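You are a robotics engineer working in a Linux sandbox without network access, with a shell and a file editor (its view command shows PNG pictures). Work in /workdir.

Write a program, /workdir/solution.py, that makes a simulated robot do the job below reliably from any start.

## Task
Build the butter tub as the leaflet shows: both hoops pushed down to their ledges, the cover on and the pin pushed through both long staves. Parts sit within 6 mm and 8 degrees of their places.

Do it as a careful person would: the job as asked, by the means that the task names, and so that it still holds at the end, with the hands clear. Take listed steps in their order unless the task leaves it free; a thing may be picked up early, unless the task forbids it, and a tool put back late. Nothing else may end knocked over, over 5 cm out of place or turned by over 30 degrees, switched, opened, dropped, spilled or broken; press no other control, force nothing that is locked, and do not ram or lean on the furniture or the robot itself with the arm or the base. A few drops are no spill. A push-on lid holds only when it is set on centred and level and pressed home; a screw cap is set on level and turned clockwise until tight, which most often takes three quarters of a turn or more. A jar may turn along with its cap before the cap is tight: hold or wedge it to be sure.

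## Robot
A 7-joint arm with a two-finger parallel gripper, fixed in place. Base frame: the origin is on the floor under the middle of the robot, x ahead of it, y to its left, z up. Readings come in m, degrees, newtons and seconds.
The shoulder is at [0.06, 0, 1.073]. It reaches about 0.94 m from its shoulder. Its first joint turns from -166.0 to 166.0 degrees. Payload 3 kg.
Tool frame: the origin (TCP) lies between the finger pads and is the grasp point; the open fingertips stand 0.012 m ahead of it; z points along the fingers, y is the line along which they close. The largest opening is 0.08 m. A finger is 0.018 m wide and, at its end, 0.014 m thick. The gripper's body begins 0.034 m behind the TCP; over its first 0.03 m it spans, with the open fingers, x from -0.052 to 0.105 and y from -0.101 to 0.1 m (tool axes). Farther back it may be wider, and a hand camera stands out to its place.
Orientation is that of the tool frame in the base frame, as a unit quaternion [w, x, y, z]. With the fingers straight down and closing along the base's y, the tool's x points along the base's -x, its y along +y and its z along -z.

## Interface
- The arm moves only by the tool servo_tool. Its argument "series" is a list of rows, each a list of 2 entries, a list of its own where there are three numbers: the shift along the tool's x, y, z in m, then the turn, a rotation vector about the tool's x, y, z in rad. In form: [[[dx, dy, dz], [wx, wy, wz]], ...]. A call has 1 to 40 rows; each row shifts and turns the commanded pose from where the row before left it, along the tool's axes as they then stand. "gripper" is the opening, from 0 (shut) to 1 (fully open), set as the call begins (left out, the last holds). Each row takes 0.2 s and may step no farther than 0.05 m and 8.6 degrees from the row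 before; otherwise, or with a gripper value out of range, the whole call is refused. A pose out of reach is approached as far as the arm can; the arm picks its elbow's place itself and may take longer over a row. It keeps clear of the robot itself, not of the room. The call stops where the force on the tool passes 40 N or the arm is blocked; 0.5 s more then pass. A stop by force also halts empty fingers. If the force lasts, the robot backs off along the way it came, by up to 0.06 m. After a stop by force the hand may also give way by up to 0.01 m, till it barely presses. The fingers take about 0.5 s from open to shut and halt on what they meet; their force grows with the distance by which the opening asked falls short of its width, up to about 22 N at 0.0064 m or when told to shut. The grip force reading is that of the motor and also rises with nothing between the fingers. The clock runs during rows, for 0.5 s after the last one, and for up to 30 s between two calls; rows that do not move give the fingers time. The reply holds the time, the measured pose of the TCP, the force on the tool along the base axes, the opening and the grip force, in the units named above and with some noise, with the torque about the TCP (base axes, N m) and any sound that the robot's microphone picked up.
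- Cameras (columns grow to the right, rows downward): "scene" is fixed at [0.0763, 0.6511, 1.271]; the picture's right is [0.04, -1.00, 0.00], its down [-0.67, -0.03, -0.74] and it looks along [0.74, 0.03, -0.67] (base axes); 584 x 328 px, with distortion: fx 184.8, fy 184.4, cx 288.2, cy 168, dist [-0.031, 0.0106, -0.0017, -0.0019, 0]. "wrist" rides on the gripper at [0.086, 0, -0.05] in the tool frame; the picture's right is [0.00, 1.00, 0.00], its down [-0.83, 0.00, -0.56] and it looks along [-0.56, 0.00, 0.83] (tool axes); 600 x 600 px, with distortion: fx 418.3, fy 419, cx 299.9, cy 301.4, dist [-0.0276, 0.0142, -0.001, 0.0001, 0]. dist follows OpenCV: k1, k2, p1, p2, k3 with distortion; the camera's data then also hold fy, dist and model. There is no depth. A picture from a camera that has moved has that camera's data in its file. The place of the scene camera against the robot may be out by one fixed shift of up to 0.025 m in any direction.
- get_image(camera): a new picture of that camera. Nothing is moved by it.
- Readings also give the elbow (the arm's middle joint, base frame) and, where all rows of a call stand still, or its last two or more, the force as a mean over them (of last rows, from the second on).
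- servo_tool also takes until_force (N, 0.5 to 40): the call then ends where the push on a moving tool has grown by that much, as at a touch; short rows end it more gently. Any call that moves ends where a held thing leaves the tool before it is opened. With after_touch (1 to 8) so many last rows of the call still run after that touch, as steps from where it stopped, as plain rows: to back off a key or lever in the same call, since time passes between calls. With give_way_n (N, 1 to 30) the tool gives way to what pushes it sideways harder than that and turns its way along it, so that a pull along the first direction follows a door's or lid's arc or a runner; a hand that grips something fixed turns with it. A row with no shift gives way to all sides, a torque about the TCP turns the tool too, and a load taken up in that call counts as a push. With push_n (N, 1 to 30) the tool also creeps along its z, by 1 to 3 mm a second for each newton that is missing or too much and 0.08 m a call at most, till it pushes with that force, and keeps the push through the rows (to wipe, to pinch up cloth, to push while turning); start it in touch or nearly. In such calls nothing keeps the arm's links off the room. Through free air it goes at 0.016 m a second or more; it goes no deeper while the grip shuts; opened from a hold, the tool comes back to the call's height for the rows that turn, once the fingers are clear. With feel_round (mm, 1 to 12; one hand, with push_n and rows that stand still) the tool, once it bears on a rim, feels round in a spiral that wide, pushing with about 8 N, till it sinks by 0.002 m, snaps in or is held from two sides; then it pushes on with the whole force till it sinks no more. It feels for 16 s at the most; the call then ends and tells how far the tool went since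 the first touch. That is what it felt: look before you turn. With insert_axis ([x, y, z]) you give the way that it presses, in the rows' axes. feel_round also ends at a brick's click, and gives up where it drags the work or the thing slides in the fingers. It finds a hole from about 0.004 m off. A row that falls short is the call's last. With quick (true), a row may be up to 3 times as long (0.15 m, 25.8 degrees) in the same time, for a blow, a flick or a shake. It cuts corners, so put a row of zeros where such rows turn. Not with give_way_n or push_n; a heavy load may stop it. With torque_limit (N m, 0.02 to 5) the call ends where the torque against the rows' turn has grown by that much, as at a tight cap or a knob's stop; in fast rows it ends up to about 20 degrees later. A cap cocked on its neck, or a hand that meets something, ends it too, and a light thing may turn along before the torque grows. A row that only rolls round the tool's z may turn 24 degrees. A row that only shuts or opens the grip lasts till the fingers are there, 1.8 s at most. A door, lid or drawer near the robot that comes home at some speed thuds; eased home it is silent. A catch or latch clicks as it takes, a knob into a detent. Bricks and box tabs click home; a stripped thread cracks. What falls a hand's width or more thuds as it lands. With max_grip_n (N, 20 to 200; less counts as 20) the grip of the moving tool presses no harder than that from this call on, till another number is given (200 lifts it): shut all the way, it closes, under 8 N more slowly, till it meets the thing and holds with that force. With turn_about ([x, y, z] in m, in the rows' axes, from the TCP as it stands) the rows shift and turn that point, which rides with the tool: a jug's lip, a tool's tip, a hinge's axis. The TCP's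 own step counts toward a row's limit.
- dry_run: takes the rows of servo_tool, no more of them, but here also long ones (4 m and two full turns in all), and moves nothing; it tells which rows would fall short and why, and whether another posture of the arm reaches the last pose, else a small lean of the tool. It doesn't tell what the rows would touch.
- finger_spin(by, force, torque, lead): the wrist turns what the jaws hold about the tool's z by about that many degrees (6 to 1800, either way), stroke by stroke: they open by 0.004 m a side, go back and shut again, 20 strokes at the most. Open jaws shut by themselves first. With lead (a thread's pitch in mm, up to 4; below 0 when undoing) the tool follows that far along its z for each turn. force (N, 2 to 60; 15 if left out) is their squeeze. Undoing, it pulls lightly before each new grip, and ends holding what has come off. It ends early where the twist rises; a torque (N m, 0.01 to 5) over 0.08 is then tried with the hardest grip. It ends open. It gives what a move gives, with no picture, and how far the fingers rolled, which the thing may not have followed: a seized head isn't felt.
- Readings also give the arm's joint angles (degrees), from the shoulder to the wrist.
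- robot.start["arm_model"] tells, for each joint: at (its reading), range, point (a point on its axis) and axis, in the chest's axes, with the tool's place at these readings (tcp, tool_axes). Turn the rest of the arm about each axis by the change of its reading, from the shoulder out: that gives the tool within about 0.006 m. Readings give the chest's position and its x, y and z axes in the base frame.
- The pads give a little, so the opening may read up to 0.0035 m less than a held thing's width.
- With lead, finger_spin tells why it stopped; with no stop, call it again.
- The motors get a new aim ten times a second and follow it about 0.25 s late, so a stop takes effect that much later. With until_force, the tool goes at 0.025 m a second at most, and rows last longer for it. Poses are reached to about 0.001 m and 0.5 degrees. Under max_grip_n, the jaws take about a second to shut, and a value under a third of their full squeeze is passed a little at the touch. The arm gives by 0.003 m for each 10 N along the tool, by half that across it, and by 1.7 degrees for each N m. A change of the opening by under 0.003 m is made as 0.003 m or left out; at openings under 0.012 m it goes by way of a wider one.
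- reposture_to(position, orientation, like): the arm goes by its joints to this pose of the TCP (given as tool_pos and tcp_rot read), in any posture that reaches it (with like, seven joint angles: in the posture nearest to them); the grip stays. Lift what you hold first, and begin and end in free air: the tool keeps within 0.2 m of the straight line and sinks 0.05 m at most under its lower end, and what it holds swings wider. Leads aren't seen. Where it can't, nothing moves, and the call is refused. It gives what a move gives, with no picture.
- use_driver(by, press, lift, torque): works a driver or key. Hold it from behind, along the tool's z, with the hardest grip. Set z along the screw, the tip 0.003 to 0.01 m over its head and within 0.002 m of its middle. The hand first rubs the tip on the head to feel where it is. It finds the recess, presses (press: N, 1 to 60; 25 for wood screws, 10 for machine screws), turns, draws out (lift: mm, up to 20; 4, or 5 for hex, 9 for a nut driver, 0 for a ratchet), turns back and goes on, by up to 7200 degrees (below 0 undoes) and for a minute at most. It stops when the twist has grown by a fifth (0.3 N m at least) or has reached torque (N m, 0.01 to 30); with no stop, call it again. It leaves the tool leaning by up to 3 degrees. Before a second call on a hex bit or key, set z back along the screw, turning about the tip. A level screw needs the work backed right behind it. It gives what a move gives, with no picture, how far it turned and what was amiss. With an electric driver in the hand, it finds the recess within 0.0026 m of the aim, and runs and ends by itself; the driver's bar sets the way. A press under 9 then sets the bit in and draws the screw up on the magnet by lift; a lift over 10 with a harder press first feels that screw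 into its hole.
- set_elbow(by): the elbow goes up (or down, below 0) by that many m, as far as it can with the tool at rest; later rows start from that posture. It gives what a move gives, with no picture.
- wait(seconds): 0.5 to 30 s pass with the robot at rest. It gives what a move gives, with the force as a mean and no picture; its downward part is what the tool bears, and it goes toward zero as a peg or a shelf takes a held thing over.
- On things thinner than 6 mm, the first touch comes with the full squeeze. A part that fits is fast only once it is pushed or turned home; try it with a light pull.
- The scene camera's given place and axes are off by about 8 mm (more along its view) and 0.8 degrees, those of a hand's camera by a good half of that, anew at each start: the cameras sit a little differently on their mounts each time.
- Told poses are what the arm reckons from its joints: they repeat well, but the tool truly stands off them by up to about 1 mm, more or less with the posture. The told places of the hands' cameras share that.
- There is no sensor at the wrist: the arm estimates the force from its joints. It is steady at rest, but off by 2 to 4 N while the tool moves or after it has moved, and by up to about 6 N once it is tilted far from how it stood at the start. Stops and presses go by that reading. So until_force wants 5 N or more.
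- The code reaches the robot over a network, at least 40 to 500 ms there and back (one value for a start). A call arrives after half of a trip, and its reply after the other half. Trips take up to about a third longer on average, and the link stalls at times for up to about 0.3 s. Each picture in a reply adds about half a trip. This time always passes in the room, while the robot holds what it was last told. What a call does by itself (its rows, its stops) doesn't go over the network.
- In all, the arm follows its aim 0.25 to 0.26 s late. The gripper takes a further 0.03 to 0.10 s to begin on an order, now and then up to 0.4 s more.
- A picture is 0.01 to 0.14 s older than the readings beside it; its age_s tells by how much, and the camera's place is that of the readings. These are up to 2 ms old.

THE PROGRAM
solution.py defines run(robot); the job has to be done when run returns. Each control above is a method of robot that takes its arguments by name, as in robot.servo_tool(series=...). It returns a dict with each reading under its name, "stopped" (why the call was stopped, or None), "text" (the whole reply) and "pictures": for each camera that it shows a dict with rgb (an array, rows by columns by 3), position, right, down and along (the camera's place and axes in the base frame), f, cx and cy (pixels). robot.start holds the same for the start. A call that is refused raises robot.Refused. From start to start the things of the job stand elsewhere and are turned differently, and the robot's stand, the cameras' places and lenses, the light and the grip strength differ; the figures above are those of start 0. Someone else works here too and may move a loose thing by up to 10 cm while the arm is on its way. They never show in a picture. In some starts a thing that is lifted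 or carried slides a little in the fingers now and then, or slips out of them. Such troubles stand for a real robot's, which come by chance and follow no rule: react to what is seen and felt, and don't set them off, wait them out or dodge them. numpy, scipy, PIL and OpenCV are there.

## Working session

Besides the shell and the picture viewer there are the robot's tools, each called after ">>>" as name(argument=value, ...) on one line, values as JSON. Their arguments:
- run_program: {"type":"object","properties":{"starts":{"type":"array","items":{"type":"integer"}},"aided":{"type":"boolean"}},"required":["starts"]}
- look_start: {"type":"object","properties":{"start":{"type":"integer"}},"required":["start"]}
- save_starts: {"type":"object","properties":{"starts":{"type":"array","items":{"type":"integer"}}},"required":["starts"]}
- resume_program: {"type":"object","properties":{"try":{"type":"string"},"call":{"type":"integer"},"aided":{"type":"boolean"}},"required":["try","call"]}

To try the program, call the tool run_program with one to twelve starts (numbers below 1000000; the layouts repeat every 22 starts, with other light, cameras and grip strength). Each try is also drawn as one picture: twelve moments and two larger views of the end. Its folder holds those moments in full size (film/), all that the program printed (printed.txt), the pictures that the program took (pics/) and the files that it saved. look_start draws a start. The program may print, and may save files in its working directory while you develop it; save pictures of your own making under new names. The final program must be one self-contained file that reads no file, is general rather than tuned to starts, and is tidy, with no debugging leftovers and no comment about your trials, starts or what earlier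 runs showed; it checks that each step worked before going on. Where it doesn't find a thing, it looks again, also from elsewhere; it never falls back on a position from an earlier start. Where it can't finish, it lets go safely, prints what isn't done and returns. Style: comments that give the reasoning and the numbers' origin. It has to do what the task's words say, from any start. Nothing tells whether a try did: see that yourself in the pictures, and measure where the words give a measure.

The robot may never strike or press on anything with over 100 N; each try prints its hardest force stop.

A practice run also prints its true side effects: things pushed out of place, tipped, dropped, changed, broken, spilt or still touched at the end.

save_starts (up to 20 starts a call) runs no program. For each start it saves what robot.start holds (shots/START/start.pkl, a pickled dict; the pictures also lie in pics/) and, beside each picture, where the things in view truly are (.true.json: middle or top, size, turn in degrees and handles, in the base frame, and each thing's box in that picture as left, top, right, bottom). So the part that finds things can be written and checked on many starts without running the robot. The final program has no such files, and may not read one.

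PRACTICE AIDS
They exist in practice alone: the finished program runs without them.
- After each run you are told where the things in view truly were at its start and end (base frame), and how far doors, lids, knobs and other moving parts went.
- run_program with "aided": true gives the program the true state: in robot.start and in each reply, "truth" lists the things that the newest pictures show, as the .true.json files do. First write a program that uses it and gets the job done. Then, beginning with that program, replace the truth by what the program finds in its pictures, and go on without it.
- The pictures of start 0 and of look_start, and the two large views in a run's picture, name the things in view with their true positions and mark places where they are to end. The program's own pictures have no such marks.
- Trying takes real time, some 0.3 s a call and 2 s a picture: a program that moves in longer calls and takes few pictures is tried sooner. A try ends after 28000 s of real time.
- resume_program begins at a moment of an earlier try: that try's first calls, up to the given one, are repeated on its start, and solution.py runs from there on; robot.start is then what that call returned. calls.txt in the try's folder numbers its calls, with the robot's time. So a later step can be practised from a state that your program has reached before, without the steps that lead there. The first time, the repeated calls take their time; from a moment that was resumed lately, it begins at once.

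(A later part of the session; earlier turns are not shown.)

```bash
cd /workdir/dev; cat src/90_job.py src/86_hand.py
```

```text
# ------------------------------------------------------------------ the job


class Job:
    def __init__(self, robot):
        self.arm = Arm(robot)
        self.scene = Scene(self.arm)
        self.hand = Hand(self.scene)

    def make(self, move, goals):
        """Make a planned move from what a close look shows. Gives the place that the part went to, if it was carried."""
        scene, hand, part = self.scene, self.hand, move.part
        views = scene.check(part)
        if move.plan is None:
            hand.slide(move, views)
            scene.check(part)
            return None
        place = move.plan[1].place
        places = [goal for goal in goals if goal.name == place.name] or [place]
        move = carry(scene, part, places)
        if not move:
            raise Trouble(f"seen closely, the {part.shape.name} cannot be taken as planned")
        hand.take(part, move.plan[0], views)
        return hand.put(places)

    def at_a_loss(self, shape):
        """With no move to make, look closely at the parts of this kind, for they may be false finds, and then everywhere."""
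        for part in [p for p in self.scene.loose if p.shape is shape]:
            part.failed, part.slides = part.failed[-1:], part.slides[-1:]
            self.scene.check(part)
        self.scene.look_everywhere()
        raise Trouble(f"no {shape.name} can be taken")

    def recover(self):
        """After a trouble, what the hand holds is put somewhere safe, and the tub is looked at anew."""
        scene, hand = self.scene, self.hand
        hand.back_out()
        if not hand.part:
            return
        for choose in (stations, lying_places):
            if hand.part:
                places = choose(scene, hand.part)
                for place in places:
                    place.cost += 10 * norm(place.T[:3, 3] - hand.part.middle)
                with reported():
                    hand.put(places)
        if hand.part:
            hand.put_anyhow()
        self.check_tub()

    def check_tub(self):
        """Look whether the staves stand in their places; in doubt, look again from all sides."""
        scene = self.scene
        scene.sort_out()
        views = scene.look_into_tub()
        doubtful = scene.review_tub(views, 0.3) and LIGHT_HOOP not in scene.built
        if doubtful or not all(scene.update(scene.built[shape], views) for shape in (COVER, PIN) if shape in scene.built):
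            scene.look_round(scene.tub.middle)
        scene.sort_out()

    def straighten_staves(self):
        """A stave that leans inward by over 2.5 degrees is in its neighbour's way, so it is set upright."""
        scene = self.scene
        for k, stave in scene.built.items():
            place = groove_place(scene, k, 0.7)
            if apply(inv(place.T) @ stave.T, stave.shape.height * UP)[0] < -0.045 * stave.shape.height:
                self.hand.straighten(stave, place)

    def next_stave(self):
        """One move toward the next stave of the leaflet: the two long ones, those at the back, those in front.

        Of the short ones, those beside a long one come first, while their other side is still free.
        """
        scene = self.scene
        empty = [k for k in (0, 5, 1, 4, 2, 3, 6, 9, 7, 8) if k not in scene.built]
        shape = stave_for(empty[0])
        goals = [place for k in (empty[:1] if shape is SHORT else empty) if stave_for(k) is shape
                 for place in groove_places(scene, k)]
        move = clearing_move(scene) or next_move(scene, shape, goals)
        place = self.make(move or self.at_a_loss(shape), goals)
        if place and place.name is not None:
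            self.check_tub()
            self.straighten_staves()

    def fit_part(self, shape):
        """One move toward putting a hoop, the cover or the pin on the tub."""
        scene = self.scene
        if shape is PIN:
            scene.look_at_holes()
        goals = final_places(scene, shape)
        if self.make(next_move(scene, shape, goals) or self.at_a_loss(shape), goals) in goals:
            self.check_tub()

    def push_hoop(self, shape):
        """A hoop that is pushed on one side locks, so it is pushed from four sides in turn, till it is felt on its ledge on all."""
        scene, heights = self.scene, []
        for sides in 3 * [(234, 252, 270), (54, 72, 90), (306, 288, 270), (126, 108, 90)]:
            heights.append(self.hand.push_hoop(shape, sides))
            felt = [height for height in heights[-4:] if height is not None]
            if len(heights) >= 4 and felt and max(felt) < 2.5 * MM:
                break
        else:
            raise Trouble(f"the {shape.name} does not go down to its ledge")
        if max(felt) < -4 * MM:
            scene.forget(scene.built[shape])
            scene.look_round(scene.tub.middle)
            raise Trouble(f"the {shape.name} is not on the tub")
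        scene.pushed.add(shape)
        for k in range(10):
            scene.built[k].T = groove_place(scene, k, HOOPED_LEAN).T
        self.check_tub()

    def steps_left(self):
        """What the leaflet still asks for, in its order: the words for each step and the way to get on with it."""
        scene = self.scene
        steps = [("finding the parts", scene.survey, self.scene.surveyed),
                 ("the staves", self.next_stave, all(k in scene.built for k in range(10)))]
        for shape in HOOPS + (COVER, PIN):
            steps.append((f"putting the {shape.name} on", partial(self.fit_part, shape), shape in scene.built))
            if shape in HOOPS:
                steps.append((f"pushing the {shape.name} down", partial(self.push_hoop, shape), shape in scene.pushed))
        return [(words, step) for words, step, done in steps if not done]

    def build(self):
        """The job takes some 30 moves. It is given up after 200, or after 25 without progress."""
        best, idle = np.inf, 0
        for _ in range(200):
            left = self.steps_left()
            still = len(left) - len(self.scene.built)
            best, idle = min(best, still), (idle + 1) * (still >= best)
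            if not left or idle > 25:
                break
            with reported():
                left[0][1]()
            with reported():
                self.recover()


@contextmanager
def reported():
    """Whatever goes wrong in a step is told, and the job goes on from a new look."""
    try:
        yield
    except Exception as trouble:
        print(f"{type(trouble).__name__}: {trouble}.")


def run(robot):
    job = Job(robot)
    job.build()
    with reported():
        job.hand.withdraw()
    left = [words for words, _ in job.steps_left()]
    print(f"Not done: {', '.join(left)}." if left else "The tub is built.")
# ------------------------------------------------------------------ handling the parts


class Hand:
    """Takes, carries, sets down and slides parts. Each step is checked by touch or by sight."""

    def __init__(self, scene):
        self.scene, self.arm = scene, scene.arm
        self.part = self.grip = self.width = None       # what it holds, and that part's pose in the tool frame

    @property
    def boxes(self):
        held = placed(self.grip, self.part.shape.boxes) if self.part else NO_BOXES
        return np.concatenate([hand_boxes(self.arm.opening), held])

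    def go(self, q, goal):
        travel(self.arm, q, goal, self.boxes, self.scene.obstacles(self.part))

    def back_out(self):
        """If the hand stands so tightly that no way up is clear, it feels its way to where there is the most room."""
        arm, tool, obstacles = self.arm, self.boxes, self.scene.obstacles(self.part)
        if room_on_way(arm.q, tool, obstacles) > 0.02 or len(ways_up(arm.q, tool, obstacles)) > 1:
            return
        steps = [rise * UP + 0.06 * level_dir(a * DEG) for rise in (0.02, 0.1) for a in range(0, 360, 45)] + [0.1 * UP]
        ways = [follow(arm.q, between(arm.T, shifted(arm.T, step), 0.02, 1)) for step in steps]
        merits = [-np.inf if way is None else room_on_way(way[-1], tool, obstacles) + 3 * room_on_way(way, tool, obstacles)
                  for way in ways]
        arm.feel(shifted(arm.T, steps[np.argmax(merits)]), force=8)

    def glance(self, part, views):
        """A last look, for someone may have moved the part meanwhile. Gives the small motion by which its pose changed."""
        scene, view, before = self.scene, self.arm.picture(), part.T
        here = scene.refit(part, [view], (4, 3, 2))
        if here.shown > 150 and (here.score < 0.3 or norm(here.middle - part.middle) > 6 * MM):
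            scene.views = []
            raise Trouble(f"the {part.shape.name} seems to have moved")
        part.T = scene.refit(part, views + [view], (3, 2, 2)).T
        scene.views = []
        return part.T @ inv(before)

    def take(self, part, hold, views):
        arm = self.arm
        opening = opening_for(hold.width, PLAY)
        arm.grip(opening)
        # A symmetric part is from now on reckoned in the turn for which the grasp was planned.
        part.failed, part.T = [inv(hold.T) @ part.T @ T for T in part.failed], hold.T
        goal = hold.T @ hold.grasp
        part.failed.append(hold.grasp)      # till it has been set down well
        self.go(hold.q_empty, shifted(goal, hold.way))
        goal = self.glance(part, views) @ goal
        # Where the bite is small, the fingertips go on till they feel what the part lies on.
        deeper = 2.5 * MM * hold.shallow
        arm.servo(shifted(goal, hold.way))
        if arm.feel(goal, shifted(goal, -deeper * UP)) < deeper + 2.5 * MM:
            arm.grip(0)
            self.width = hold.width
            if self.is_gripping():
                self.part, self.grip = part, inv(arm.T) @ part.T
                return self.lift(hold)
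            arm.grip(opening)
        arm.feel(shifted(goal, hold.way), force=15)
        raise Trouble(f"the fingers did not get hold of the {part.shape.name}")

    def is_gripping(self):
        # The pads give by up to 3.5 mm.
        return max(self.width - 5 * MM, 0.35 * self.width) < self.arm.opening < self.width + 2.5 * MM

    def lift(self, hold):
        """Lift the part free, and see that it still sits well enough in the fingers to be carried."""
        arm, part, start, way, gripped = self.arm, self.part, self.arm.T, hold.laden[-1], self.grip
        if arm.feel(shifted(start, 0.3 * way), force=14) > 4 * MM and self.is_gripping():
            arm.servo(start)
            self.let_go(hold.way)
            raise Trouble(f"the {part.shape.name} is caught on something")
        arm.servo(shifted(start, way), step=0.015)
        if not self.measure():
            arm.feel(start, force=6)
            self.let_go(hold.way)
            self.scene.look_round(part.middle)
            raise Trouble(f"the {part.shape.name} was not to be seen in the fingers")
        if apart(inv(gripped), inv(self.grip))[0] > 6 * MM and point_gaps(arm.T[None, :3, 3], part.boxes).min() > 3 * MM:
            raise Trouble(f"the {part.shape.name} has slid to the ends of the fingers")

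    def measure(self):
        """See how the part sits in the fingers, for it may slide or swing. Gives the view, if it shows that."""
        arm, part, view = self.arm, self.part, self.arm.picture(with_fingers=True)
        if not self.is_gripping():
            self.part = None
            self.scene.forget(part)
            self.let_go(0.03 * UP)
            self.scene.look_round(arm.T[:3, 3], 0.16)
            raise Trouble(f"the {part.shape.name} slipped out of the fingers")
        cover = np.concatenate([placed(arm.T, grown(fingers(arm.opening + MM), -0.5 * MM)), solid(self.scene.built.values())])
        held = held_pose(part.shape, arm.T, self.grip, view, cover)
        if held:
            if part.shape is PIN:       # its roll cannot be seen
                held.T = pose(axes(held.T[:3, 2], (arm.T @ self.grip)[:3, 0]), held.T[:3, 3])
            self.grip, part.T = inv(arm.T) @ held.T, held.T
        return held and view

    def best_drop(self, places):
        """The best hold in which the part, as it sits in the fingers, can be brought to one of the places; or None."""
        arm, obstacles = self.arm, self.scene.obstacles(self.part)
        grasp = Grasps(inv(self.grip)[None], np.array([self.width]), np.zeros(1), np.zeros(1), np.zeros(1, bool))
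        for squeeze in (0, 1.5 * MM, 3 * MM):
            ends = drops(self.part.shape, grasp, places, obstacles, squeeze)
            for hold in ends:       # once the hand is there, it had better stay
                hold.cost -= close_to(shifted(hold.T, hold.laden[-1]), arm.T @ self.grip, 0.03, 15 * DEG)
            for _ in range(6):
                plan = cheapest([ends], obstacles)
                if not plan:
                    break
                if route(arm.q, plan[0].q_laden, self.boxes, obstacles) is not None:
                    return plan[0]
                ends.remove(plan[0])
        return None

    def bring(self, places):
        """Carry the part to where the way into the best of the places begins; gives the hold and a view from there.

        If it has slid on the way, the hand may have to stand otherwise, so that is planned anew.
        """
        for allowed in (2, 2, 4, 5):
            grip, hold = self.grip, self.best_drop(places)
            if not hold:
                break
            try:
                self.go(hold.q_laden, shifted(hold.T @ hold.grasp, hold.laden[-1]))
            finally:
                view = self.measure()
            if not view:
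                break
            if close_to(grip, self.grip, allowed * MM, allowed * DEG):
                return hold, view
        raise Trouble(f"held as it is, the {self.part.shape.name} cannot be put there")

    def put(self, places):
        """Set the part down in one of the places, and let go once it is felt to rest there. Gives the place."""
        arm, part = self.arm, self.part
        # If it catches on an edge, it tries a little to each side.
        for aside in ((0, 0), (0, 0), (1.5, 0), (-1.5, 0), (0, 1.5), (0, -1.5)):
            hold, view = self.bring(places)
            place, places = hold.place, [hold.place]
            if place.frame is self.scene.board:
                self.scene.refit_board([view], self.in_front())
            elif not self.sees_tub(view):
                raise Trouble("the tub is not where it was")
            if self.enter(place, pose(p=(*np.multiply(aside, MM), 0)) @ inv(place.T) @ hold.T):
                part.T, part.failed, part.slides = arm.T @ self.grip, [], []
                self.let_go(hold.way)
                return place
        self.scene.misses.append(places[0].T[:3, 3])
        raise Trouble(f"the {part.shape.name} does not go in")

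    def in_front(self):
        """The boxes of the fingers and the held part, which hide some of the camera's view."""
        self.part.T = self.arm.T @ self.grip
        return grown(np.concatenate([placed(self.arm.T, fingers(self.arm.opening)), self.part.boxes]), MM)

    def sees_tub(self, view):
        return self.scene.refit_tub([view], self.in_front())

    def enter(self, place, local):
        """Lead the held part to this pose in the place's frame. If it does not get there, lead it out again and give False."""
        arm, back = self.arm, unit(place.entry[0])
        offsets, passed, start, tub_seen = place.entry[::-1] + [np.zeros(3)], [arm.aim], place.frame.middle, True
        for leg in list(zip(offsets, offsets[1:])) if place.watched else [offsets]:
            last, grip = leg[-1] is offsets[-1], self.grip
            way = [shifted(place.T @ local @ inv(grip), offset) for offset in leg]
            arm.feel(*way, shifted(way[-1], -last * place.beyond * back), force=place.force if last else 6, step=0.004)
            passed += [T for T in way[:-1] if place.watched or dot(T[:3, 3] - arm.T[:3, 3], back) > -MM]
            off = arm.T[:3, 3] - way[-1][:3, 3]
            if dot(off, back) > place.slack or norm(np.cross(off, back)) > 3 * MM or not self.is_gripping():
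                break
            if place.watched:
                view = arm.picture(with_fingers=True) if norm(leg[-1]) < place.hidden else self.measure()
                tub_seen = not view or self.sees_tub(view)
                pushed = dot(start - place.frame.middle, unit(leg[0] - leg[1]))
                if not tub_seen or pushed > 3 * MM or not close_to(grip, self.grip, 5 * MM, 4 * DEG):
                    break
        else:
            return True
        arm.feel(*passed[::-1], force=15)
        if not tub_seen:
            raise Trouble("the tub has moved")
        return False

    def put_anyhow(self):
        """However the part may hang, lower it over the roomiest spot in reach till it touches, and let go."""
        arm, scene = self.arm, self.scene
        x, y = np.meshgrid(np.arange(-0.36, 0.37, 0.03), np.arange(-0.15, 0.06, 0.03))
        spots = apply(scene.board.T, np.c_[x.ravel(), y.ravel(), 0 * x.ravel()])
        tall = boxes_of(p for p in scene.parts(self.part) if p is scene.tub or p.middle[2] > scene.floor + 0.05)
        low = np.concatenate([scene.board.boxes[1:], boxes_of(scene.parts(self.part, scene.board))])
        merit = (np.minimum(point_gaps(spots, np.concatenate([scene.clutter, tall])).min(1), 0.2)
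                 + np.minimum(point_gaps(spots, low).min(1), 0.1)
                 - np.maximum(0, out_from_shoulder(spots) - 0.62) - 0.1 * norm(spots - arm.T[:3, 3], axis=1))
        spot = spots[merit.argmax()]
        above = pose(axes(-UP, arm.T[:3, 0] - arm.T[:3, 2]), spot + 0.2 * UP)
        try:
            options = np.concatenate([postures(above @ pose(rot(2, a * DEG)))[:1] for a in range(0, 360, 45)])
            q = options[np.abs(options - arm.q).max(1).argmin()]
            self.go(q, tool_pose(q))
        finally:
            arm.feel(shifted(arm.T, (spot[2] + 0.012 - arm.T[2, 3]) * UP), force=6)
            scene.forget(self.part)
            self.let_go(0.06 * UP)
        scene.look_round(spot)

    def let_go(self, way):
        self.arm.grip(opening_for(self.width, RELEASE))
        self.part = None
        self.arm.feel(shifted(self.arm.aim, way), force=15)

    def withdraw(self):
        """End with an empty hand, clear of the work."""
        if self.part:
            self.put_anyhow()
        if self.scene.board:
            self.scene.rise()

    def straighten(self, stave, place):
        """Close the fingers round the top of a leaning stave, where that top belongs."""
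        arm, play = self.arm, 0.013
        grasps = grasps_of(stave.shape)
        grasps = grasps[(grasps.width < 9 * MM) & (grasps.T[:, 2, 2] < -0.97)]
        obstacles = self.scene.obstacles(stave)
        plan = cheapest([holds(place.T, grasps, play, [MM * UP], obstacles)], obstacles)
        if plan:
            goal, self.width = place.T @ plan[0].grasp, plan[0].width
            arm.grip(opening_for(self.width, play))
            self.go(plan[0].q_empty, shifted(goal, plan[0].way))
            if arm.feel(goal) < 2.5 * MM:
                arm.grip(0)
                stave.T = place.T
            self.let_go(plan[0].way)

    def push_hoop(self, shape, sides):
        """Push a hoop down from one of these sides. Gives how far over its ledge it stays, or None if there is no way."""
        arm, found = self.arm, pushing_way(self.scene, shape, sides)
        if not found:
            return None
        q, above, home = found
        arm.grip(0)
        self.go(q, above)
        arm.feel(shifted(home, -7 * MM * UP), force=10, step=0.004)
        height = arm.T[2, 3] - home[2, 3] + 1.5 * MM        # the pads and the ledge give by that much
        arm.servo(above)
        return height

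    def slide(self, move, views):
        """Press the shut fingertips on a lying part, whose pads grip better than wood on wood, and slide it."""
        arm, part = self.arm, move.part
        part.slides.append(move.end)
        found = finger_path(self.scene, part, move.motions)
        if not found:
            raise Trouble(f"the fingers cannot get at the {part.shape.name} to slide it")
        q, path = found
        arm.grip(0)
        self.go(q, shifted(path[0], 0.04 * UP))
        self.glance(part, views)
        arm.feel(shifted(path[0], -7 * MM * UP), force=6, step=0.004)
        height = arm.T[2, 3] - path[0, 2, 3]
        if abs(height) < 6 * MM:
            if move.sinks:
                arm.servo(rest=3, push_n=8)
                arm.servo(*shifted(path[1:], height * UP), step=0.003, turn=2 * DEG, push_n=8)
            else:
                # The arm gives by 3 mm for each 10 N, so this presses with about 8 N.
                arm.servo(shifted(path[0], (height - 2 * MM) * UP))
                arm.feel(*shifted(path[1:], (height - 2 * MM) * UP), force=15)
        arm.aim = arm.T
        done = norm((arm.T[:3, 3] - path[-1, :3, 3])[:2]) < 0.01
        part.T = move.end if done else pose(arm.T[:3, :3], np.r_[arm.T[:2, 3], path[0, 2, 3]]) @ inv(path[0]) @ part.T
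        arm.servo(shifted(arm.T, 0.04 * UP))


def held_pose(shape, tool, grip, view, cover):
    """The held part as fitted to one view, from its last grip and from ways in which it may have slipped; or None."""
    def attempt(T, reaches):
        return rate(fit(Part(shape, T), [view], cover, reaches, LOOSE / 4), [view], cover)

    def slipped(swings, tilts, shifts):
        return np.array([tool @ pose(rot(1, swing * DEG) @ rot(0, tilt * DEG), (x * MM, 0, z * MM)) @ grip
                         for swing, tilt, (x, z) in product(swings, tilts, shifts)])

    def likeliest(guesses, count):
        i = np.flatnonzero(shape.crease)[::2]
        along = shape.along[i] @ np.swapaxes(guesses[:, :3, :3], 1, 2)
        value, shown = view.evidence(apply(guesses, shape.points[i]), along, view.broad_edges())
        merit = np.minimum(value, 1).sum(1) / (shown.sum(1) + 0.3 * len(i))
        return [attempt(T, (8, 5, 3, 2, 2)) for T in guesses[np.argsort(-merit)[:count]]]

    def best(fits, least):
        # The part has to lie between the pads.
        fits = [f for f in fits if f.score > least and point_gaps(apply(tool, [0.008 * UP]), f.boxes).min() < 0.011]
        return likeliest_fit(fits, tool @ grip)

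    close = [attempt(tool @ grip, reaches) for reaches in ((4, 3, 2, 2), (12, 8, 5, 3, 2, 2))]
    if shape in STAVES and not best(close, 0.78):
        # It may roll over its bevels, and at its end near the camera a millimetre is a dozen pixels.
        close += [attempt(tool @ grip @ nudged(np.eye(4), shape.middle, np.array([0, 0, along * MM, 0, 0, roll * DEG])),
                          (30, 20, 14, 9, 6, 4, 3, 2, 2)) for roll in (0, -7, 7, -14, 14, -21, 21) for along in (0, -2.5, 2.5)]
    if not best(close, 0.66):
        down = -tool[2, [0, 2]]
        shifts = [d * down + step for d in range(0, 25, 3) for step in ((0, 0), (3, 0), (-3, 0), (0, 3), (0, -3))]
        close += likeliest(slipped(range(-9, 10, 3), range(-8, 9, 2), shifts), 20)
    ticks = np.arange(-15, 16, 3)
    return (best(close, 0.55) or best(likeliest(slipped(np.arange(-90, 91, 2.5), [0], list(product(ticks, ticks))), 15), 0.6)
            or best(close, 0.45) or best([f for f in close if apart(f.T, tool @ grip)[0] < 2 * MM], 0.3))
```

```bash
cd /workdir/dev; cat src/60_motion.py src/30_arm.py; cat build.py devkit.py ex/full.py ex/res.py log.sh
```

```text
# ------------------------------------------------------------------ moving the arm


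class Trouble(Exception):
    """A step did not go as planned; the caller looks again and tries anew."""


class Arm:
    """The robot's controls in terms of true poses in the base frame."""

    def __init__(self, robot):
        self.robot = robot
        self.calibration = Calibration()
        self.aim = self.error = np.eye(4)
        self.note(robot.start)

    def note(self, reply):
        w, x, y, z = reply["tcp_rot"]
        self.q = np.array(reply["joint angles"]) * DEG
        commanded, self.error = inv(self.error) @ self.aim, self.calibration.arm_error(self.q)
        self.aim = self.error @ commanded
        self.T = self.error @ pose(Rotation.from_quat([x, y, z, w]).as_matrix(), reply["tool_pos"])
        self.opening = reply["finger_gap"]
        self.force = np.array(reply.get("mean force", reply["force"]))
        self.stopped = reply["stopped"]
        # Rows count from the commanded pose, which the tool follows to within 1 mm and 0.5 degrees.
        if self.stopped or not close_to(self.aim, self.T, 1.6 * MM, 0.8 * DEG):
            self.aim = self.T

    def call(self, control, aim, **arguments):
        try:
            reply = getattr(self.robot, control)(**arguments)
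        except self.robot.Refused as refusal:
            raise Trouble(f"{control} was refused: {refusal}") from refusal
        self.aim = aim
        self.note(reply)

    def servo(self, *goals, step=0.04, turn=8 * DEG, rest=0, **options):
        """Straight ways from goal to goal, in rows of 0.2 s, and so many rows at rest after them."""
        way = [self.aim]
        for goal in goals:
            way += list(between(way[-1], goal, step, turn))
        way = np.array(way + way[-1:] * rest)
        moves = inv(way[:-1]) @ way[1:]
        rows = np.stack([moves[:, :3, 3], to_rotvec(moves[:, :3, :3])], 1).round(7).tolist()
        for first in range(0, len(rows), 40):
            self.call("servo_tool", way[min(first + 40, len(rows))], series=rows[first:first + 40], **options)
            if self.stopped:
                break

    def grip(self, opening, **options):
        self.servo(rest=1, gripper=float(np.clip(opening / FULL_OPENING, 0, 1)), **options)

    def swing(self, q):
        """Go by the joints; False if the arm stops or picks a posture of its own.

        Pieces of 80 degrees at most keep the tool on the way that was checked; refused ones are halved.
        """
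        longest = 80 * DEG
        while True:
            pieces = np.ceil(np.abs((q - self.q) * [1, 1, 1, 1, 1, 1, 0.5]).max() / longest + 1e-9)
            via = self.q + (q - self.q) / pieces
            T = tool_pose(via)
            x, y, z, w = Rotation.from_matrix(T[:3, :3]).as_quat().tolist()
            try:
                self.call("reposture_to", self.error @ T, position=T[:3, 3].tolist(), orientation=[w, x, y, z],
                          like=(via / DEG).tolist())
            except Trouble:
                if longest < 15 * DEG:
                    raise
                longest /= 2
                continue
            as_asked = not self.stopped and np.abs(self.q - via).max() < 0.5 * longest
            if pieces == 1 or not as_asked:
                return as_asked

    def feel(self, *goals, force=7, step=0.005):
        """Go gently till a touch; gives how far short of the last goal the tool has stopped."""
        self.servo(*goals, step=step, until_force=force)
        return apart(self.T, goals[-1])[0]

    def picture(self, with_fingers=False):
        # A picture may be 0.14 s older than its readings, so the hand has to be at rest.
        self.servo(rest=1)
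        return View(self.robot.get_image(camera="wrist")["pictures"]["wrist"], self.calibration, self.q,
                    None if with_fingers else self.opening)


def room_on_way(q, tool, obstacles, far=0.03):
    """The least gap of the tool's boxes and the wrist's links over a run of postures."""
    boxes = np.concatenate([placed(tool_pose(q), tool), link_boxes(q)], -3)
    return gaps(boxes, obstacles, far).min() if clears_pole(q).all() else -far


def joint_line(a, b):
    n = int(np.ceil(np.abs(b - a).max() / (4 * DEG))) + 2
    return np.linspace(a, b, n)


def straight_way(q, goal, tool, obstacles, margin):
    """The postures of a straight servo move if it keeps the margin, or half the gap at its ends; else None."""
    way = follow(q, between(tool_pose(q), goal, 0.02, 8 * DEG))
    if way is None:
        return None
    ends = room_on_way(np.array([q, way[-1]]), tool, obstacles, 0.04)
    return way if room_on_way(way, tool, obstacles) >= min(margin, ends / 2, ends - 0.5 * MM) else None


def ways_up(q, tool, obstacles):
    """Postures that a straight move up from q reaches, lowest first; far out it also draws the hand in."""
    T = tool_pose(q)
    inward = unit((SHOULDER - T[:3, 3]) * [1, 1, 0])
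    found = [q]
    for rise in (0.03, 0.06, 0.09, 0.12, 0.15, 0.19, 0.24, 0.3):
        for pull in (0, 0.35, 0.8, -0.4):
            way = straight_way(q, shifted(T, rise * (UP + pull * inward)), tool, obstacles, 0.01)
            if way is not None and room_on_way(way[-1], tool, obstacles) > 0.01:
                found.append(way[-1])
                break
    return found


def route(start, goal, tool, obstacles, leeway=8 * DEG):
    """A clear way between two postures: [] for a straight move, else the postures between which to swing.

    A straight move will do if it leaves elbow and wrist within the leeway of the goal's.
    """
    way = straight_way(start, tool_pose(goal), tool, obstacles, 0.02)
    if way is not None and np.abs(way[-1] - goal)[3:].max() < leeway:
        return []
    ups, downs = ways_up(start, tool, obstacles), ways_up(goal, tool, obstacles)
    # The lower the way, the less far a part falls if it slips.
    pairs = sorted(product(ups, downs), key=lambda pair: norm(chain(np.array(pair))[3][:, 2] - SHOULDER[2] + 0.35))
    # The way may also lead through postures with the hand high and drawn in: over its start, midway, over its goal.
    over = [np.array([heading(chain(q)[3] - SHOULDER), -10 * DEG, 0, 95 * DEG, 0, 85 * DEG, q[6]]) for q in (start, goal)]
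    routes = [[up, *vias, down] for vias in ([], [np.mean(over, 0)], over[:1], over[1:], over)
              for up, down in (pairs[::-1] if vias else pairs)]

    @lru_cache(maxsize=None)
    def leg_room(a, b):
        return room_on_way(joint_line(np.array(a), np.array(b)), tool, obstacles, 0.05)

    def room(stops):
        return min(leg_room(tuple(a), tuple(b)) for a, b in zip(stops, stops[1:]))

    stops = next((stops for stops in routes if room(stops) > 0.028), None) or max(routes, key=room)
    return stops if room(stops) > 0.015 else None


def travel(arm, q, goal, tool, obstacles):
    """Bring the tool to the goal pose in about the posture q. If the arm goes its own way, the rest is planned anew."""
    for leeway in (8 * DEG, 45 * DEG, np.pi, None):
        stops = leeway and route(arm.q, q, tool, obstacles, leeway)
        if stops is None:
            raise Trouble("no clear way for the arm")
        if stops and np.abs(stops[0] - arm.q).max() > 1e-6:
            arm.servo(tool_pose(stops[0]))
        if all(not arm.stopped and arm.swing(stop) for stop in stops[1:]) or arm.stopped:
            break
    if not arm.stopped and not close_to(arm.T, goal, 1.5 * MM, 1 * DEG):
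        arm.servo(goal)
    if arm.stopped or apart(arm.T, goal)[0] > 6 * MM:
        raise Trouble(f"the arm did not get there: {arm.stopped}")


def viewpoints(arm, eye, target, tool, obstacles, rolls=None):
    """Postures that put the camera at the eye, looking at the target, the nearest first."""
    look = unit(target - eye)
    base = axes(look, np.cross(eye - SHOULDER, UP))
    found = []
    for roll in np.arange(-180, 180, 20) * DEG if rolls is None else rolls:
        T = pose(base @ rot(2, roll), eye) @ inv(CAMERA)
        q = postures(T)
        if len(q):
            cost = posture_cost(q) + 0.5 * np.abs((q - arm.q) * [1, 1, 1, 1, 1, 1, 0.6]).max(1)
            found.append((cost.min(), q[cost.argmin()], T))
    found.sort(key=lambda f: f[0])
    return (f for f in found if room_on_way(f[1], tool, obstacles) > 0.02)


def look(arm, eye, target, obstacles, rolls=None):
    """Take a picture from about this eye: nearer the robot or higher where it has to be. None if there is no way."""
    tool = hand_boxes(arm.opening)
    inward = unit((SHOULDER - eye) * [1, 1, 0])
    for pull, rise in ((0, 0), (0, 0.04), (0.05, 0), (0.05, 0.06), (0.1, 0), (0.1, 0.1), (0.16, 0.03), (0.24, 0.03)):
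        for _, (_, q, T) in zip(range(2), viewpoints(arm, eye + pull * inward + rise * UP, target, tool, obstacles, rolls)):
            try:
                travel(arm, q, T, tool, obstacles)
            except Trouble:
                continue
            return arm.picture()
    return None


# ------------------------------------------------------------------ the arm's kinematics and bulk
# Link vectors with all joints at 0, as they follow from robot.start["arm_model"].

SHOULDER = np.array([0.06, 0.0, 1.073])
UPPER_ARM = np.array([0.0825, 0.0, 0.316])
FOREARM = np.array([-0.0825, 0.0, 0.384])
WRIST_TO_TCP = np.array([-0.088, 0.0, 0.207])
LIMITS = DEG * np.array([[-164, 164], [-99, 99], [-164, 164], [6, 174],
                         [-164, 164], [-33, 179], [-209, 119]], float)
FULL_OPENING = 0.08

# The hand in the tool frame. The outer spans are the data sheet's; the steps
# between them were measured in pictures of the hand.
HAND = np.array([
    box((-21, 21), (-101, 101), (-64, -34)),     # body, near the fingers
    box((-26, 26), (-104, 102), (-104, -64)),    # body, behind
    box((-32, 32), (-70, 70), (-104, -76)),      # body, round the flange
    box((-52, -20), (-23, 23), (-95, -46)),      # box on its back
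    box((72, 106), (-17, 17), (-85, -44)),       # camera
    box((30, 80), (-8, 8), (-108, -66)),         # camera's stalk
    box((-45, 45), (-102, 45), (-158, -100)),    # flange with its grip
])
WRIST_BULK = np.array([box((-132, 48), (-56, 56), (-82, 51))])
FOREARM_BULK = np.array([box((-56, 56), (-60, 130), (-260, 53))])
# The robot's own column, the pole on the back left corner of its stand, and that stand, in the base frame.
ROBOT_BULK = np.array([box((-160, 150), (-95, 95), (700, 1200)), box((-200, -145), (142, 198), (700, 1800)),
                       box((-160, 160), (-150, 150), (600, 760))])
# The wrist camera in the tool frame: its right, down and along axes and its place.
CAMERA = pose(axes((-0.56, 0, 0.83), (0, 1, 0)), (0.086, 0, -0.05))


def fingers(opening):
    """Each finger as three boxes: it is 14 mm thick at its end and 27 mm at its root."""
    y = opening / 2 / MM
    return np.array([box((-w, w), (s * y, s * (y + thick)), z) for s in (-1, 1)
                     for w, thick, z in ((9, 14, (0, 12)), (9.5, 18, (-12, 0)), (11, 27, (-34, -12)))])


def hand_boxes(opening):
    return np.concatenate([fingers(opening), HAND])


def chain(q):
    """The frames after each joint, and the places of elbow, wrist and TCP."""
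    frames = [rot(2, q[..., 0])]
    for joint, axis in enumerate((1, 2, 1, 2, 1, 2), 1):
        frames.append(frames[-1] @ rot(axis, q[..., joint]))
    elbow = SHOULDER + frames[2] @ UPPER_ARM
    wrist = elbow + frames[3] @ FOREARM
    return frames, elbow, wrist, wrist + frames[5] @ WRIST_TO_TCP


def tool_pose(q):
    frames, _, _, tcp = chain(q)
    return pose(frames[6], tcp)


def joint_axes(q):
    """The direction of each joint's axis, and a point on it."""
    frames, elbow, wrist, tcp = chain(q)
    return np.array([F[:, 2 - k % 2] for k, F in enumerate(frames)]), np.array([SHOULDER] * 3 + [elbow, wrist, wrist, tcp])


def clears_pole(q):
    """The arm itself keeps the middle of its elbow 0.15 m from the pole's axis."""
    return norm((chain(q)[1] - ROBOT_BULK[1, 3])[..., :2], axis=-1) > 0.158


def link_boxes(q):
    frames, _, wrist, _ = chain(q)
    return np.concatenate([placed(pose(frames[5], wrist), WRIST_BULK),
                           placed(pose(frames[4], wrist), FOREARM_BULK)], -3)


def joint_room(q):
    return np.minimum(q - LIMITS[:, 0], LIMITS[:, 1] - q)


def posture_cost(q):
    """Low for an upright elbow, far from the joints' stops and from full stretch (joint 4 at 27 degrees)."""
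    return (0.5 * q[..., 2] ** 2 + 0.1 * q[..., 4] ** 2
            + 15 * (np.maximum(0, 0.35 - joint_room(q)) ** 2).sum(-1)
            + 8 * np.maximum(0, 55 * DEG - q[..., 3]) ** 2)


def in_reach(T):
    """A quick test for many poses: the flange, 0.207 m behind the TCP, gets no farther than 0.8 m from the shoulder."""
    return norm(T[..., :3, 3] - WRIST_TO_TCP[2] * T[..., :3, 2] - SHOULDER, axis=-1) < 0.8


def postures(T, steps=110):
    """All postures that reach a pose, best first. For a given joint 7 the rest has a closed form."""
    q7 = np.linspace(*LIMITS[6], steps)
    R6 = T[:3, :3] @ rot(2, -q7)
    to_wrist = T[:3, 3] - R6 @ WRIST_TO_TCP - SHOULDER
    a, b = norm(UPPER_ARM), norm(FOREARM)
    straight = np.arctan2(UPPER_ARM[0], UPPER_ARM[2]) - np.arctan2(FOREARM[0], FOREARM[2])
    with np.errstate(invalid="ignore"):
        q4 = straight + np.arccos((dot(to_wrist, to_wrist) - a * a - b * b) / (2 * a * b))
        in4 = rot(1, -q4) @ UPPER_ARM + FOREARM
        in6 = (to_wrist[:, None] @ R6)[:, 0]
        q5 = np.arcsin(-in6[:, 1] / in4[:, 0])
    k = np.tile(np.flatnonzero(np.isfinite(q5)), 2)
    q5 = q5[k]
    q5[len(k) // 2:] = -q5[len(k) // 2:] % (2 * np.pi) - np.pi
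    q6 = np.arctan2(in4[k, 0] * np.cos(q5), in4[k, 2]) - np.arctan2(in6[k, 0], in6[k, 2])
    q6 = (q6 + np.pi / 2) % (2 * np.pi) - np.pi / 2
    R3 = R6[k] @ rot(1, -q6) @ rot(2, -q5) @ rot(1, -q4[k])
    q = np.concatenate([np.stack([
        np.arctan2(s * R3[:, 1, 2], s * R3[:, 0, 2]), s * np.arccos(np.clip(R3[:, 2, 2], -1, 1)),
        np.arctan2(s * R3[:, 2, 1], -s * R3[:, 2, 0]), q4[k], q5, q6, q7[k]], -1) for s in (1, -1)])
    q = q[(joint_room(q).min(1) > 6 * DEG) & (q[:, 3] > 36 * DEG) & (np.abs(q[:, 2]) < 75 * DEG)]
    q = q[clears_pole(q)]
    return q[np.argsort(posture_cost(q))]


def few_postures(T):
    """Up to four of the better postures for a pose, which differ well from one another."""
    q = postures(T)
    return q[::min(7, len(q) // 4 + 1)][:4]


def follow(q, poses):
    """The postures along close-set poses by least joint motion, as the servo goes; None if it cannot."""
    out = []
    for T in poses:
        before = q
        for _ in range(10):
            frames, _, _, tcp = chain(q)
            E = T[:3, :3] @ frames[6].T
            error = np.r_[T[:3, 3] - tcp, (E - E.T)[[2, 0, 1], [1, 2, 0]] / 2]
            if norm(error) < 0.002:
                break
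            spin, pivots = joint_axes(q)
            J = np.hstack([np.cross(spin, tcp - pivots), spin]).T
            free = J.T * np.clip(joint_room(q) / (14 * DEG), 0, 1)[:, None] ** 4       # a joint near its stop does less
            q = q + free @ np.linalg.solve(J @ free + 2e-5 * np.eye(6), error)
        else:
            return None
        if joint_room(q).min() < 2 * DEG or q[3] < 32 * DEG or np.abs(q - before).max() > 25 * DEG:
            return None
        out.append(q)
    return np.array(out) if clears_pole(np.array(out)).all() else None


import glob,sys
src=''.join(open(f).read().rstrip()+'\n\n\n' for f in sorted(glob.glob('/workdir/dev/src/*.py')))
if len(sys.argv)>1:
    ex=open(sys.argv[1]).read()
    if len(sys.argv)>2: ex=ex.replace('RUN',sys.argv[2]).replace('CALL',sys.argv[3])
    src+=open('/workdir/dev/devkit.py').read()+'\n\n'+ex
compile(src,'solution','exec')
open('/workdir/solution.py','w').write(src.rstrip()+'\n')
# ---- development only
import io, os, pickle, time, json
np.set_printoptions(precision=4, suppress=True, linewidth=170)
SH = {s.name: s for s in (SHORT, LONG, LIGHT_HOOP, DARK_HOOP, COVER, PIN, BOTTOM, BOARD)}


Mount = Calibration


class Counted:
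    def __init__(self, robot, n=0):
        self.r, self.n, self.start, self.Refused, self.last, self.truth = robot, n, robot.start, robot.Refused, robot.start, {}

    def __getattr__(self, name):
        f = getattr(self.r, name)

        def g(**kw):
            out = f(**kw)
            self.n += 1
            if name == 'get_image': open('q.txt', 'a').write(json.dumps([self.n, self.last['joint angles'], self.last['finger_gap']]) + '\n')
            if name == 'get_image' and out.get('truth'):
                self.truth[self.n] = out['truth']; open('truth.txt', 'a').write(json.dumps([self.n, out['truth']]) + '\n')
            self.last = out if 'clock' in out else self.last
            return out
        return g


class Saver(pickle.Pickler):
    def persistent_id(self, o):
        if isinstance(o, Shape) and o.name in SH: return ('shape', o.name)
        if isinstance(o, Counted): return ('robot', '')
        if isinstance(o, View): return ('view', '')
        if isinstance(o, type) and o.__name__ in globals() and globals()[o.__name__] is o and o.__module__ == Shape.__module__: return ('class', o.__name__)


def checkpoint(obj, robot, name=''):
    with open(f'cp_{robot.n}.pkl', 'wb') as f:
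        Saver(f, 2).dump(obj)
    print('checkpoint', robot.n, name, 't=%.0f' % robot.last['clock'], 'cpu=%.0f' % time.process_time())


def restore(path, robot):
    class Loader(pickle.Unpickler):
        def persistent_load(self, k):
            return {'shape': lambda: SH[k[1]], 'robot': lambda: robot, 'view': lambda: None, 'class': lambda: globals()[k[1]]}[k[0]]()
    job = Loader(open(path, 'rb')).load()
    for k, v in (('phantoms', []), ('rounds', 0), ('misses', [])): job.scene.__dict__.setdefault(k, v)
    for p in job.scene.parts():
        for k, v in (('doubts', 0), ('slides', [])): p.__dict__.setdefault(k, v)
    if 'mount' in job.arm.__dict__:
        job.arm.calibration = c = job.arm.__dict__.pop('mount'); c.mount, c.joints = c.offset, np.zeros(7); job.arm.error = np.eye(4)
    return job


def describe(scene, p):
    T = inv(scene.board.T) @ p.T
    return f"{p.shape.name} s{p.score:.2f} at {(apply(T, p.shape.middle) * 1e3).round(1)} base {p.middle.round(4)} tilt {np.degrees(np.arccos(np.clip(T[2, 2], -1, 1))):.1f} x.up {T[2, 0]:.2f}"


def err(arm, T):
    return f"err {((arm.T[:3, 3] - T[:3, 3]) * 1e3).round(2)} {(to_rotvec(arm.T[:3, :3] @ T[:3, :3].T) / DEG).round(2)} F {arm.force.round(1)} gap {arm.opening * 1e3:.1f} {arm.stopped}"


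def trace(robot):
    """Log the main steps without any debugging in the program proper."""
    def t(): return '[%d t%.0f c%.0f]' % (robot.n, robot.last['clock'], time.process_time())
    def loc(scene, T, shape):
        m = apply(inv(scene.board.T) @ T, shape.middle) * 1e3
        return '(%.0f,%.0f,%.0f)' % tuple(m)
    def dT(A, B):
        D = inv(A) @ B
        return f"{(D[:3, 3] * 1e3).round(1)} {(to_rotvec(D[:3, :3]) / DEG).round(1)}"
    def wrap(cls, name, before=None, after=None):
        f = getattr(cls, name)
        def g(self, *a, **k):
            ctx = before(self, *a, **k) if before else None
            out = f(self, *a, **k)
            if after: after(self, ctx, out, *a, **k)
            return out
        setattr(cls, name, g)
    def b_make(job, move, goals):
        pl = move.plan[1].place if move.plan else None
        print(t(), 'MOVE', move.part.shape.name, loc(job.scene, move.part.T, move.part.shape), 'up', move.part.T[2, :3].round(2), '->', 'slide %.0f' % (to_rotvec(move.motions[-1, :3, :3])[2] / DEG) if pl is None else getattr(pl.name, 'name', pl.name), loc(job.scene, move.end, move.part.shape), 'c%.1f' % total_cost(move.plan))
    wrap(Job, 'make', b_make)
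    wrap(Hand, 'take', lambda h, p, hold, v: print('  take w%.0f' % (hold.width * 1e3), 'at', (hold.grasp[:3, 3] * 1e3).round(0), 'way', hold.grasp[:3, 2].round(2), 'down %.2f' % (hold.T @ hold.grasp)[2, 2], 'shallow' * int(hold.shallow)))
    wrap(Arm, 'feel', None, lambda a, c, out, *g, **k: (a.stopped or out > 1.5e-3) and print('   feel short %.1f F' % (out * 1e3), a.force.round(1), str(a.stopped)[:50]))
    wrap(Hand, 'glance', None, lambda h, c, out, p, v: print('   glance', (apply(out, p.middle) - p.middle).round(4) * 1e3))
    wrap(Hand, 'measure', lambda h: h.grip, lambda h, c, out: print('   ' + t(), 'in hand gap %.1f' % (h.arm.opening * 1e3), bool(out), dT(c, h.grip)))
    wrap(Scene, 'update', lambda s, p, *a: p.T, lambda s, c, out, p, v, *a: (not out or p not in s.built.values() or p.shape not in STAVES or np.any(np.greater(apart(c, p.T), (0.002, 0.025)))) and print('   update', p.shape.name, out, 's%.2f' % p.score, len(v), dT(c, p.T)))
    wrap(Scene, 'refit_tub', lambda s, *a: s.tub.T, lambda s, c, out, *a: print('   tub', out, 's%.2f' % s.tub.score, dT(c, s.tub.T)))
    wrap(Scene, 'refit_board', lambda s, *a: s.board.T, lambda s, c, out, *a: c is not s.board.T and print('   BOARD moved', dT(c, s.board.T)))
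    wrap(Scene, 'recalibrate', None, lambda s, c, out, v: print('CAL', (s.arm.calibration.mount[:3, 3] * 1e3).round(1), (to_rotvec(s.arm.calibration.mount[:3, :3]) / DEG).round(2), (s.arm.calibration.joints / DEG).round(2), s.tub.T[:3, 3], 's%.2f %.2f' % (rate(s.tub, v).score, rate(s.board, v).score)))
    wrap(Scene, 'search', None, lambda s, c, out, v: print(t(), 'SEARCH', len(v), 'missing', {k.name: s.missing(k) for k in KIT if s.missing(k)}, 'strays', len(s.strays), versus(s, len(v))))
    def versus(s, n):
        T = {(x['name'], tuple(np.round(x['centre'], 2))): x for k in sorted(robot.truth)[-n:] for x in robot.truth[k] if 'board' not in x['name'] and 'leaflet' not in x['name']}
        P = s.parts(s.board, s.leaflet)
        def same(x, p): return p.shape.name.split()[-1] in x['name'] and (p.shape not in STAVES + HOOPS or p.shape.name == x['name']) and norm(p.middle - x['centre']) < 0.006
        return 'UNSEEN %s' % [(x['name'], (apply(inv(s.board.T), x['centre']) * 1e3).round().tolist(), x['tilt']) for x in T.values() if not any(same(x, p) for p in P)] + ' UNTRUE %s' % [describe(s, p) for p in P if T and n > 12 and not any(same(x, p) for x in T.values())]
    def tops(s):
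        return ' '.join('%d:%.2f(%.1f,%.1f)' % (k, p.score, *(apply(inv(groove_place(s, k).T) @ p.T, p.shape.height * UP)[:2] * 1e3)) for k, p in sorted((k, p) for k, p in s.built.items() if p.shape in STAVES))
    wrap(Scene, 'review_tub', None, lambda s, c, out, *a: print('  TUB doubt', out, tops(s)))
    wrap(Hand, 'push_hoop', None, lambda h, c, out, shape, sides: print('  ' + t(), 'PUSH', shape.name, sides[0], None if out is None else round(out * 1e3, 1)))
    wrap(Hand, 'enter', None, lambda h, c, out, *a: out or print('  ' + t(), 'ENTER FAILED'))
    saved = [0]
    def save(j, c, out):
        if saved[0] != robot.n: checkpoint(j, robot)
        saved[0] = robot.n
    wrap(Job, 'recover', None, save)
    wrap(Hand, 'straighten', lambda h, p, pl: print('  STRAIGHTEN', pl.name, dT(pl.T, p.T)))
    wrap(Arm, 'call', None, lambda a, c, out, ctl, aim, **k: a.stopped and 'changed b' not in str(a.stopped) and print('  ' + t(), 'STOP', ctl, a.force.round(1), a.stopped))
    count = [0]
    @contextmanager
    def rep():
        try: yield
        except Trouble as e:
            print(t(), 'Trouble:', e); count[0] += 1
        except Exception:
            import traceback; print(t(), 'BUG', traceback.format_exc())
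    globals()['reported'] = rep
    best = [99, 0]; left = Job.steps_left
    def steps_left(job):
        out = left(job); still = len(out) - len(job.scene.built)
        if still < best[0]: best[:] = still, count[0]
        if count[0] - best[1] > 6: print('GIVING UP (dev)'); return [(w, lambda: None) for w, _ in out]
        return out
    Job.steps_left = steps_left
    g = globals(); hp = g['held_pose']
    def held(*a):
        shape, tool, grip, view, cover = a
        with open('held.pkl', 'ab') as f: pickle.dump((robot.n, shape.name, tool, grip, cover, view.T), f)
        out = hp(*a); print('   held s%.2f' % (out.score if out else 0), end=''); return out
    g['held_pose'] = held
_run = run
_print = print
_notes = []
def print(*a, **k):
    with open('trace.txt', 'a') as f: _print(*a, **k, file=f)
    s = ' '.join(map(str, a))
    if any(w in s for w in ('Trouble', 'BUG', 'ENTER', 'STOP', 'BOARD', 'Not done', 'is built')): _notes.append(s.strip()[:100])
def run(robot):
    robot = Counted(robot); trace(robot)
    _run(robot)
    _print('\n'.join(_notes[-14:]))
def run(robot):
    robot = Counted(robot, CALL); trace(robot)
    job = restore('/workdir/runs/RUN/cp_CALL.pkl', robot); scene = job.scene
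    scene.views = []; job.arm.aim = np.eye(4); job.arm.note(robot.start)
    n = [0]; rec = Job.recover
    def limited(j):
        n[0] += 1; rec(j)
        if n[0] > int(os.environ.get('STEPS', 9)): raise KeyboardInterrupt
    Job.recover = limited
    try: job.build()
    except KeyboardInterrupt: pass
    job.hand.withdraw()
    print([w for w, _ in job.steps_left()])
    print([(x['name'], x['centre'], x['tilt']) for x in robot.last.get('truth', []) if 'stave' not in x['name']])
#!/bin/bash
# log.sh RUN [pattern]
f=/workdir/runs/$1/trace.txt; [ -f $f ] || f=/workdir/runs/$1/printed.txt
grep -v '^checkpoint' $f | sed 's/stopped in row.*changed.*/touch/' | cut -c1-${W:-140} | grep -E "${2:-.}"
```

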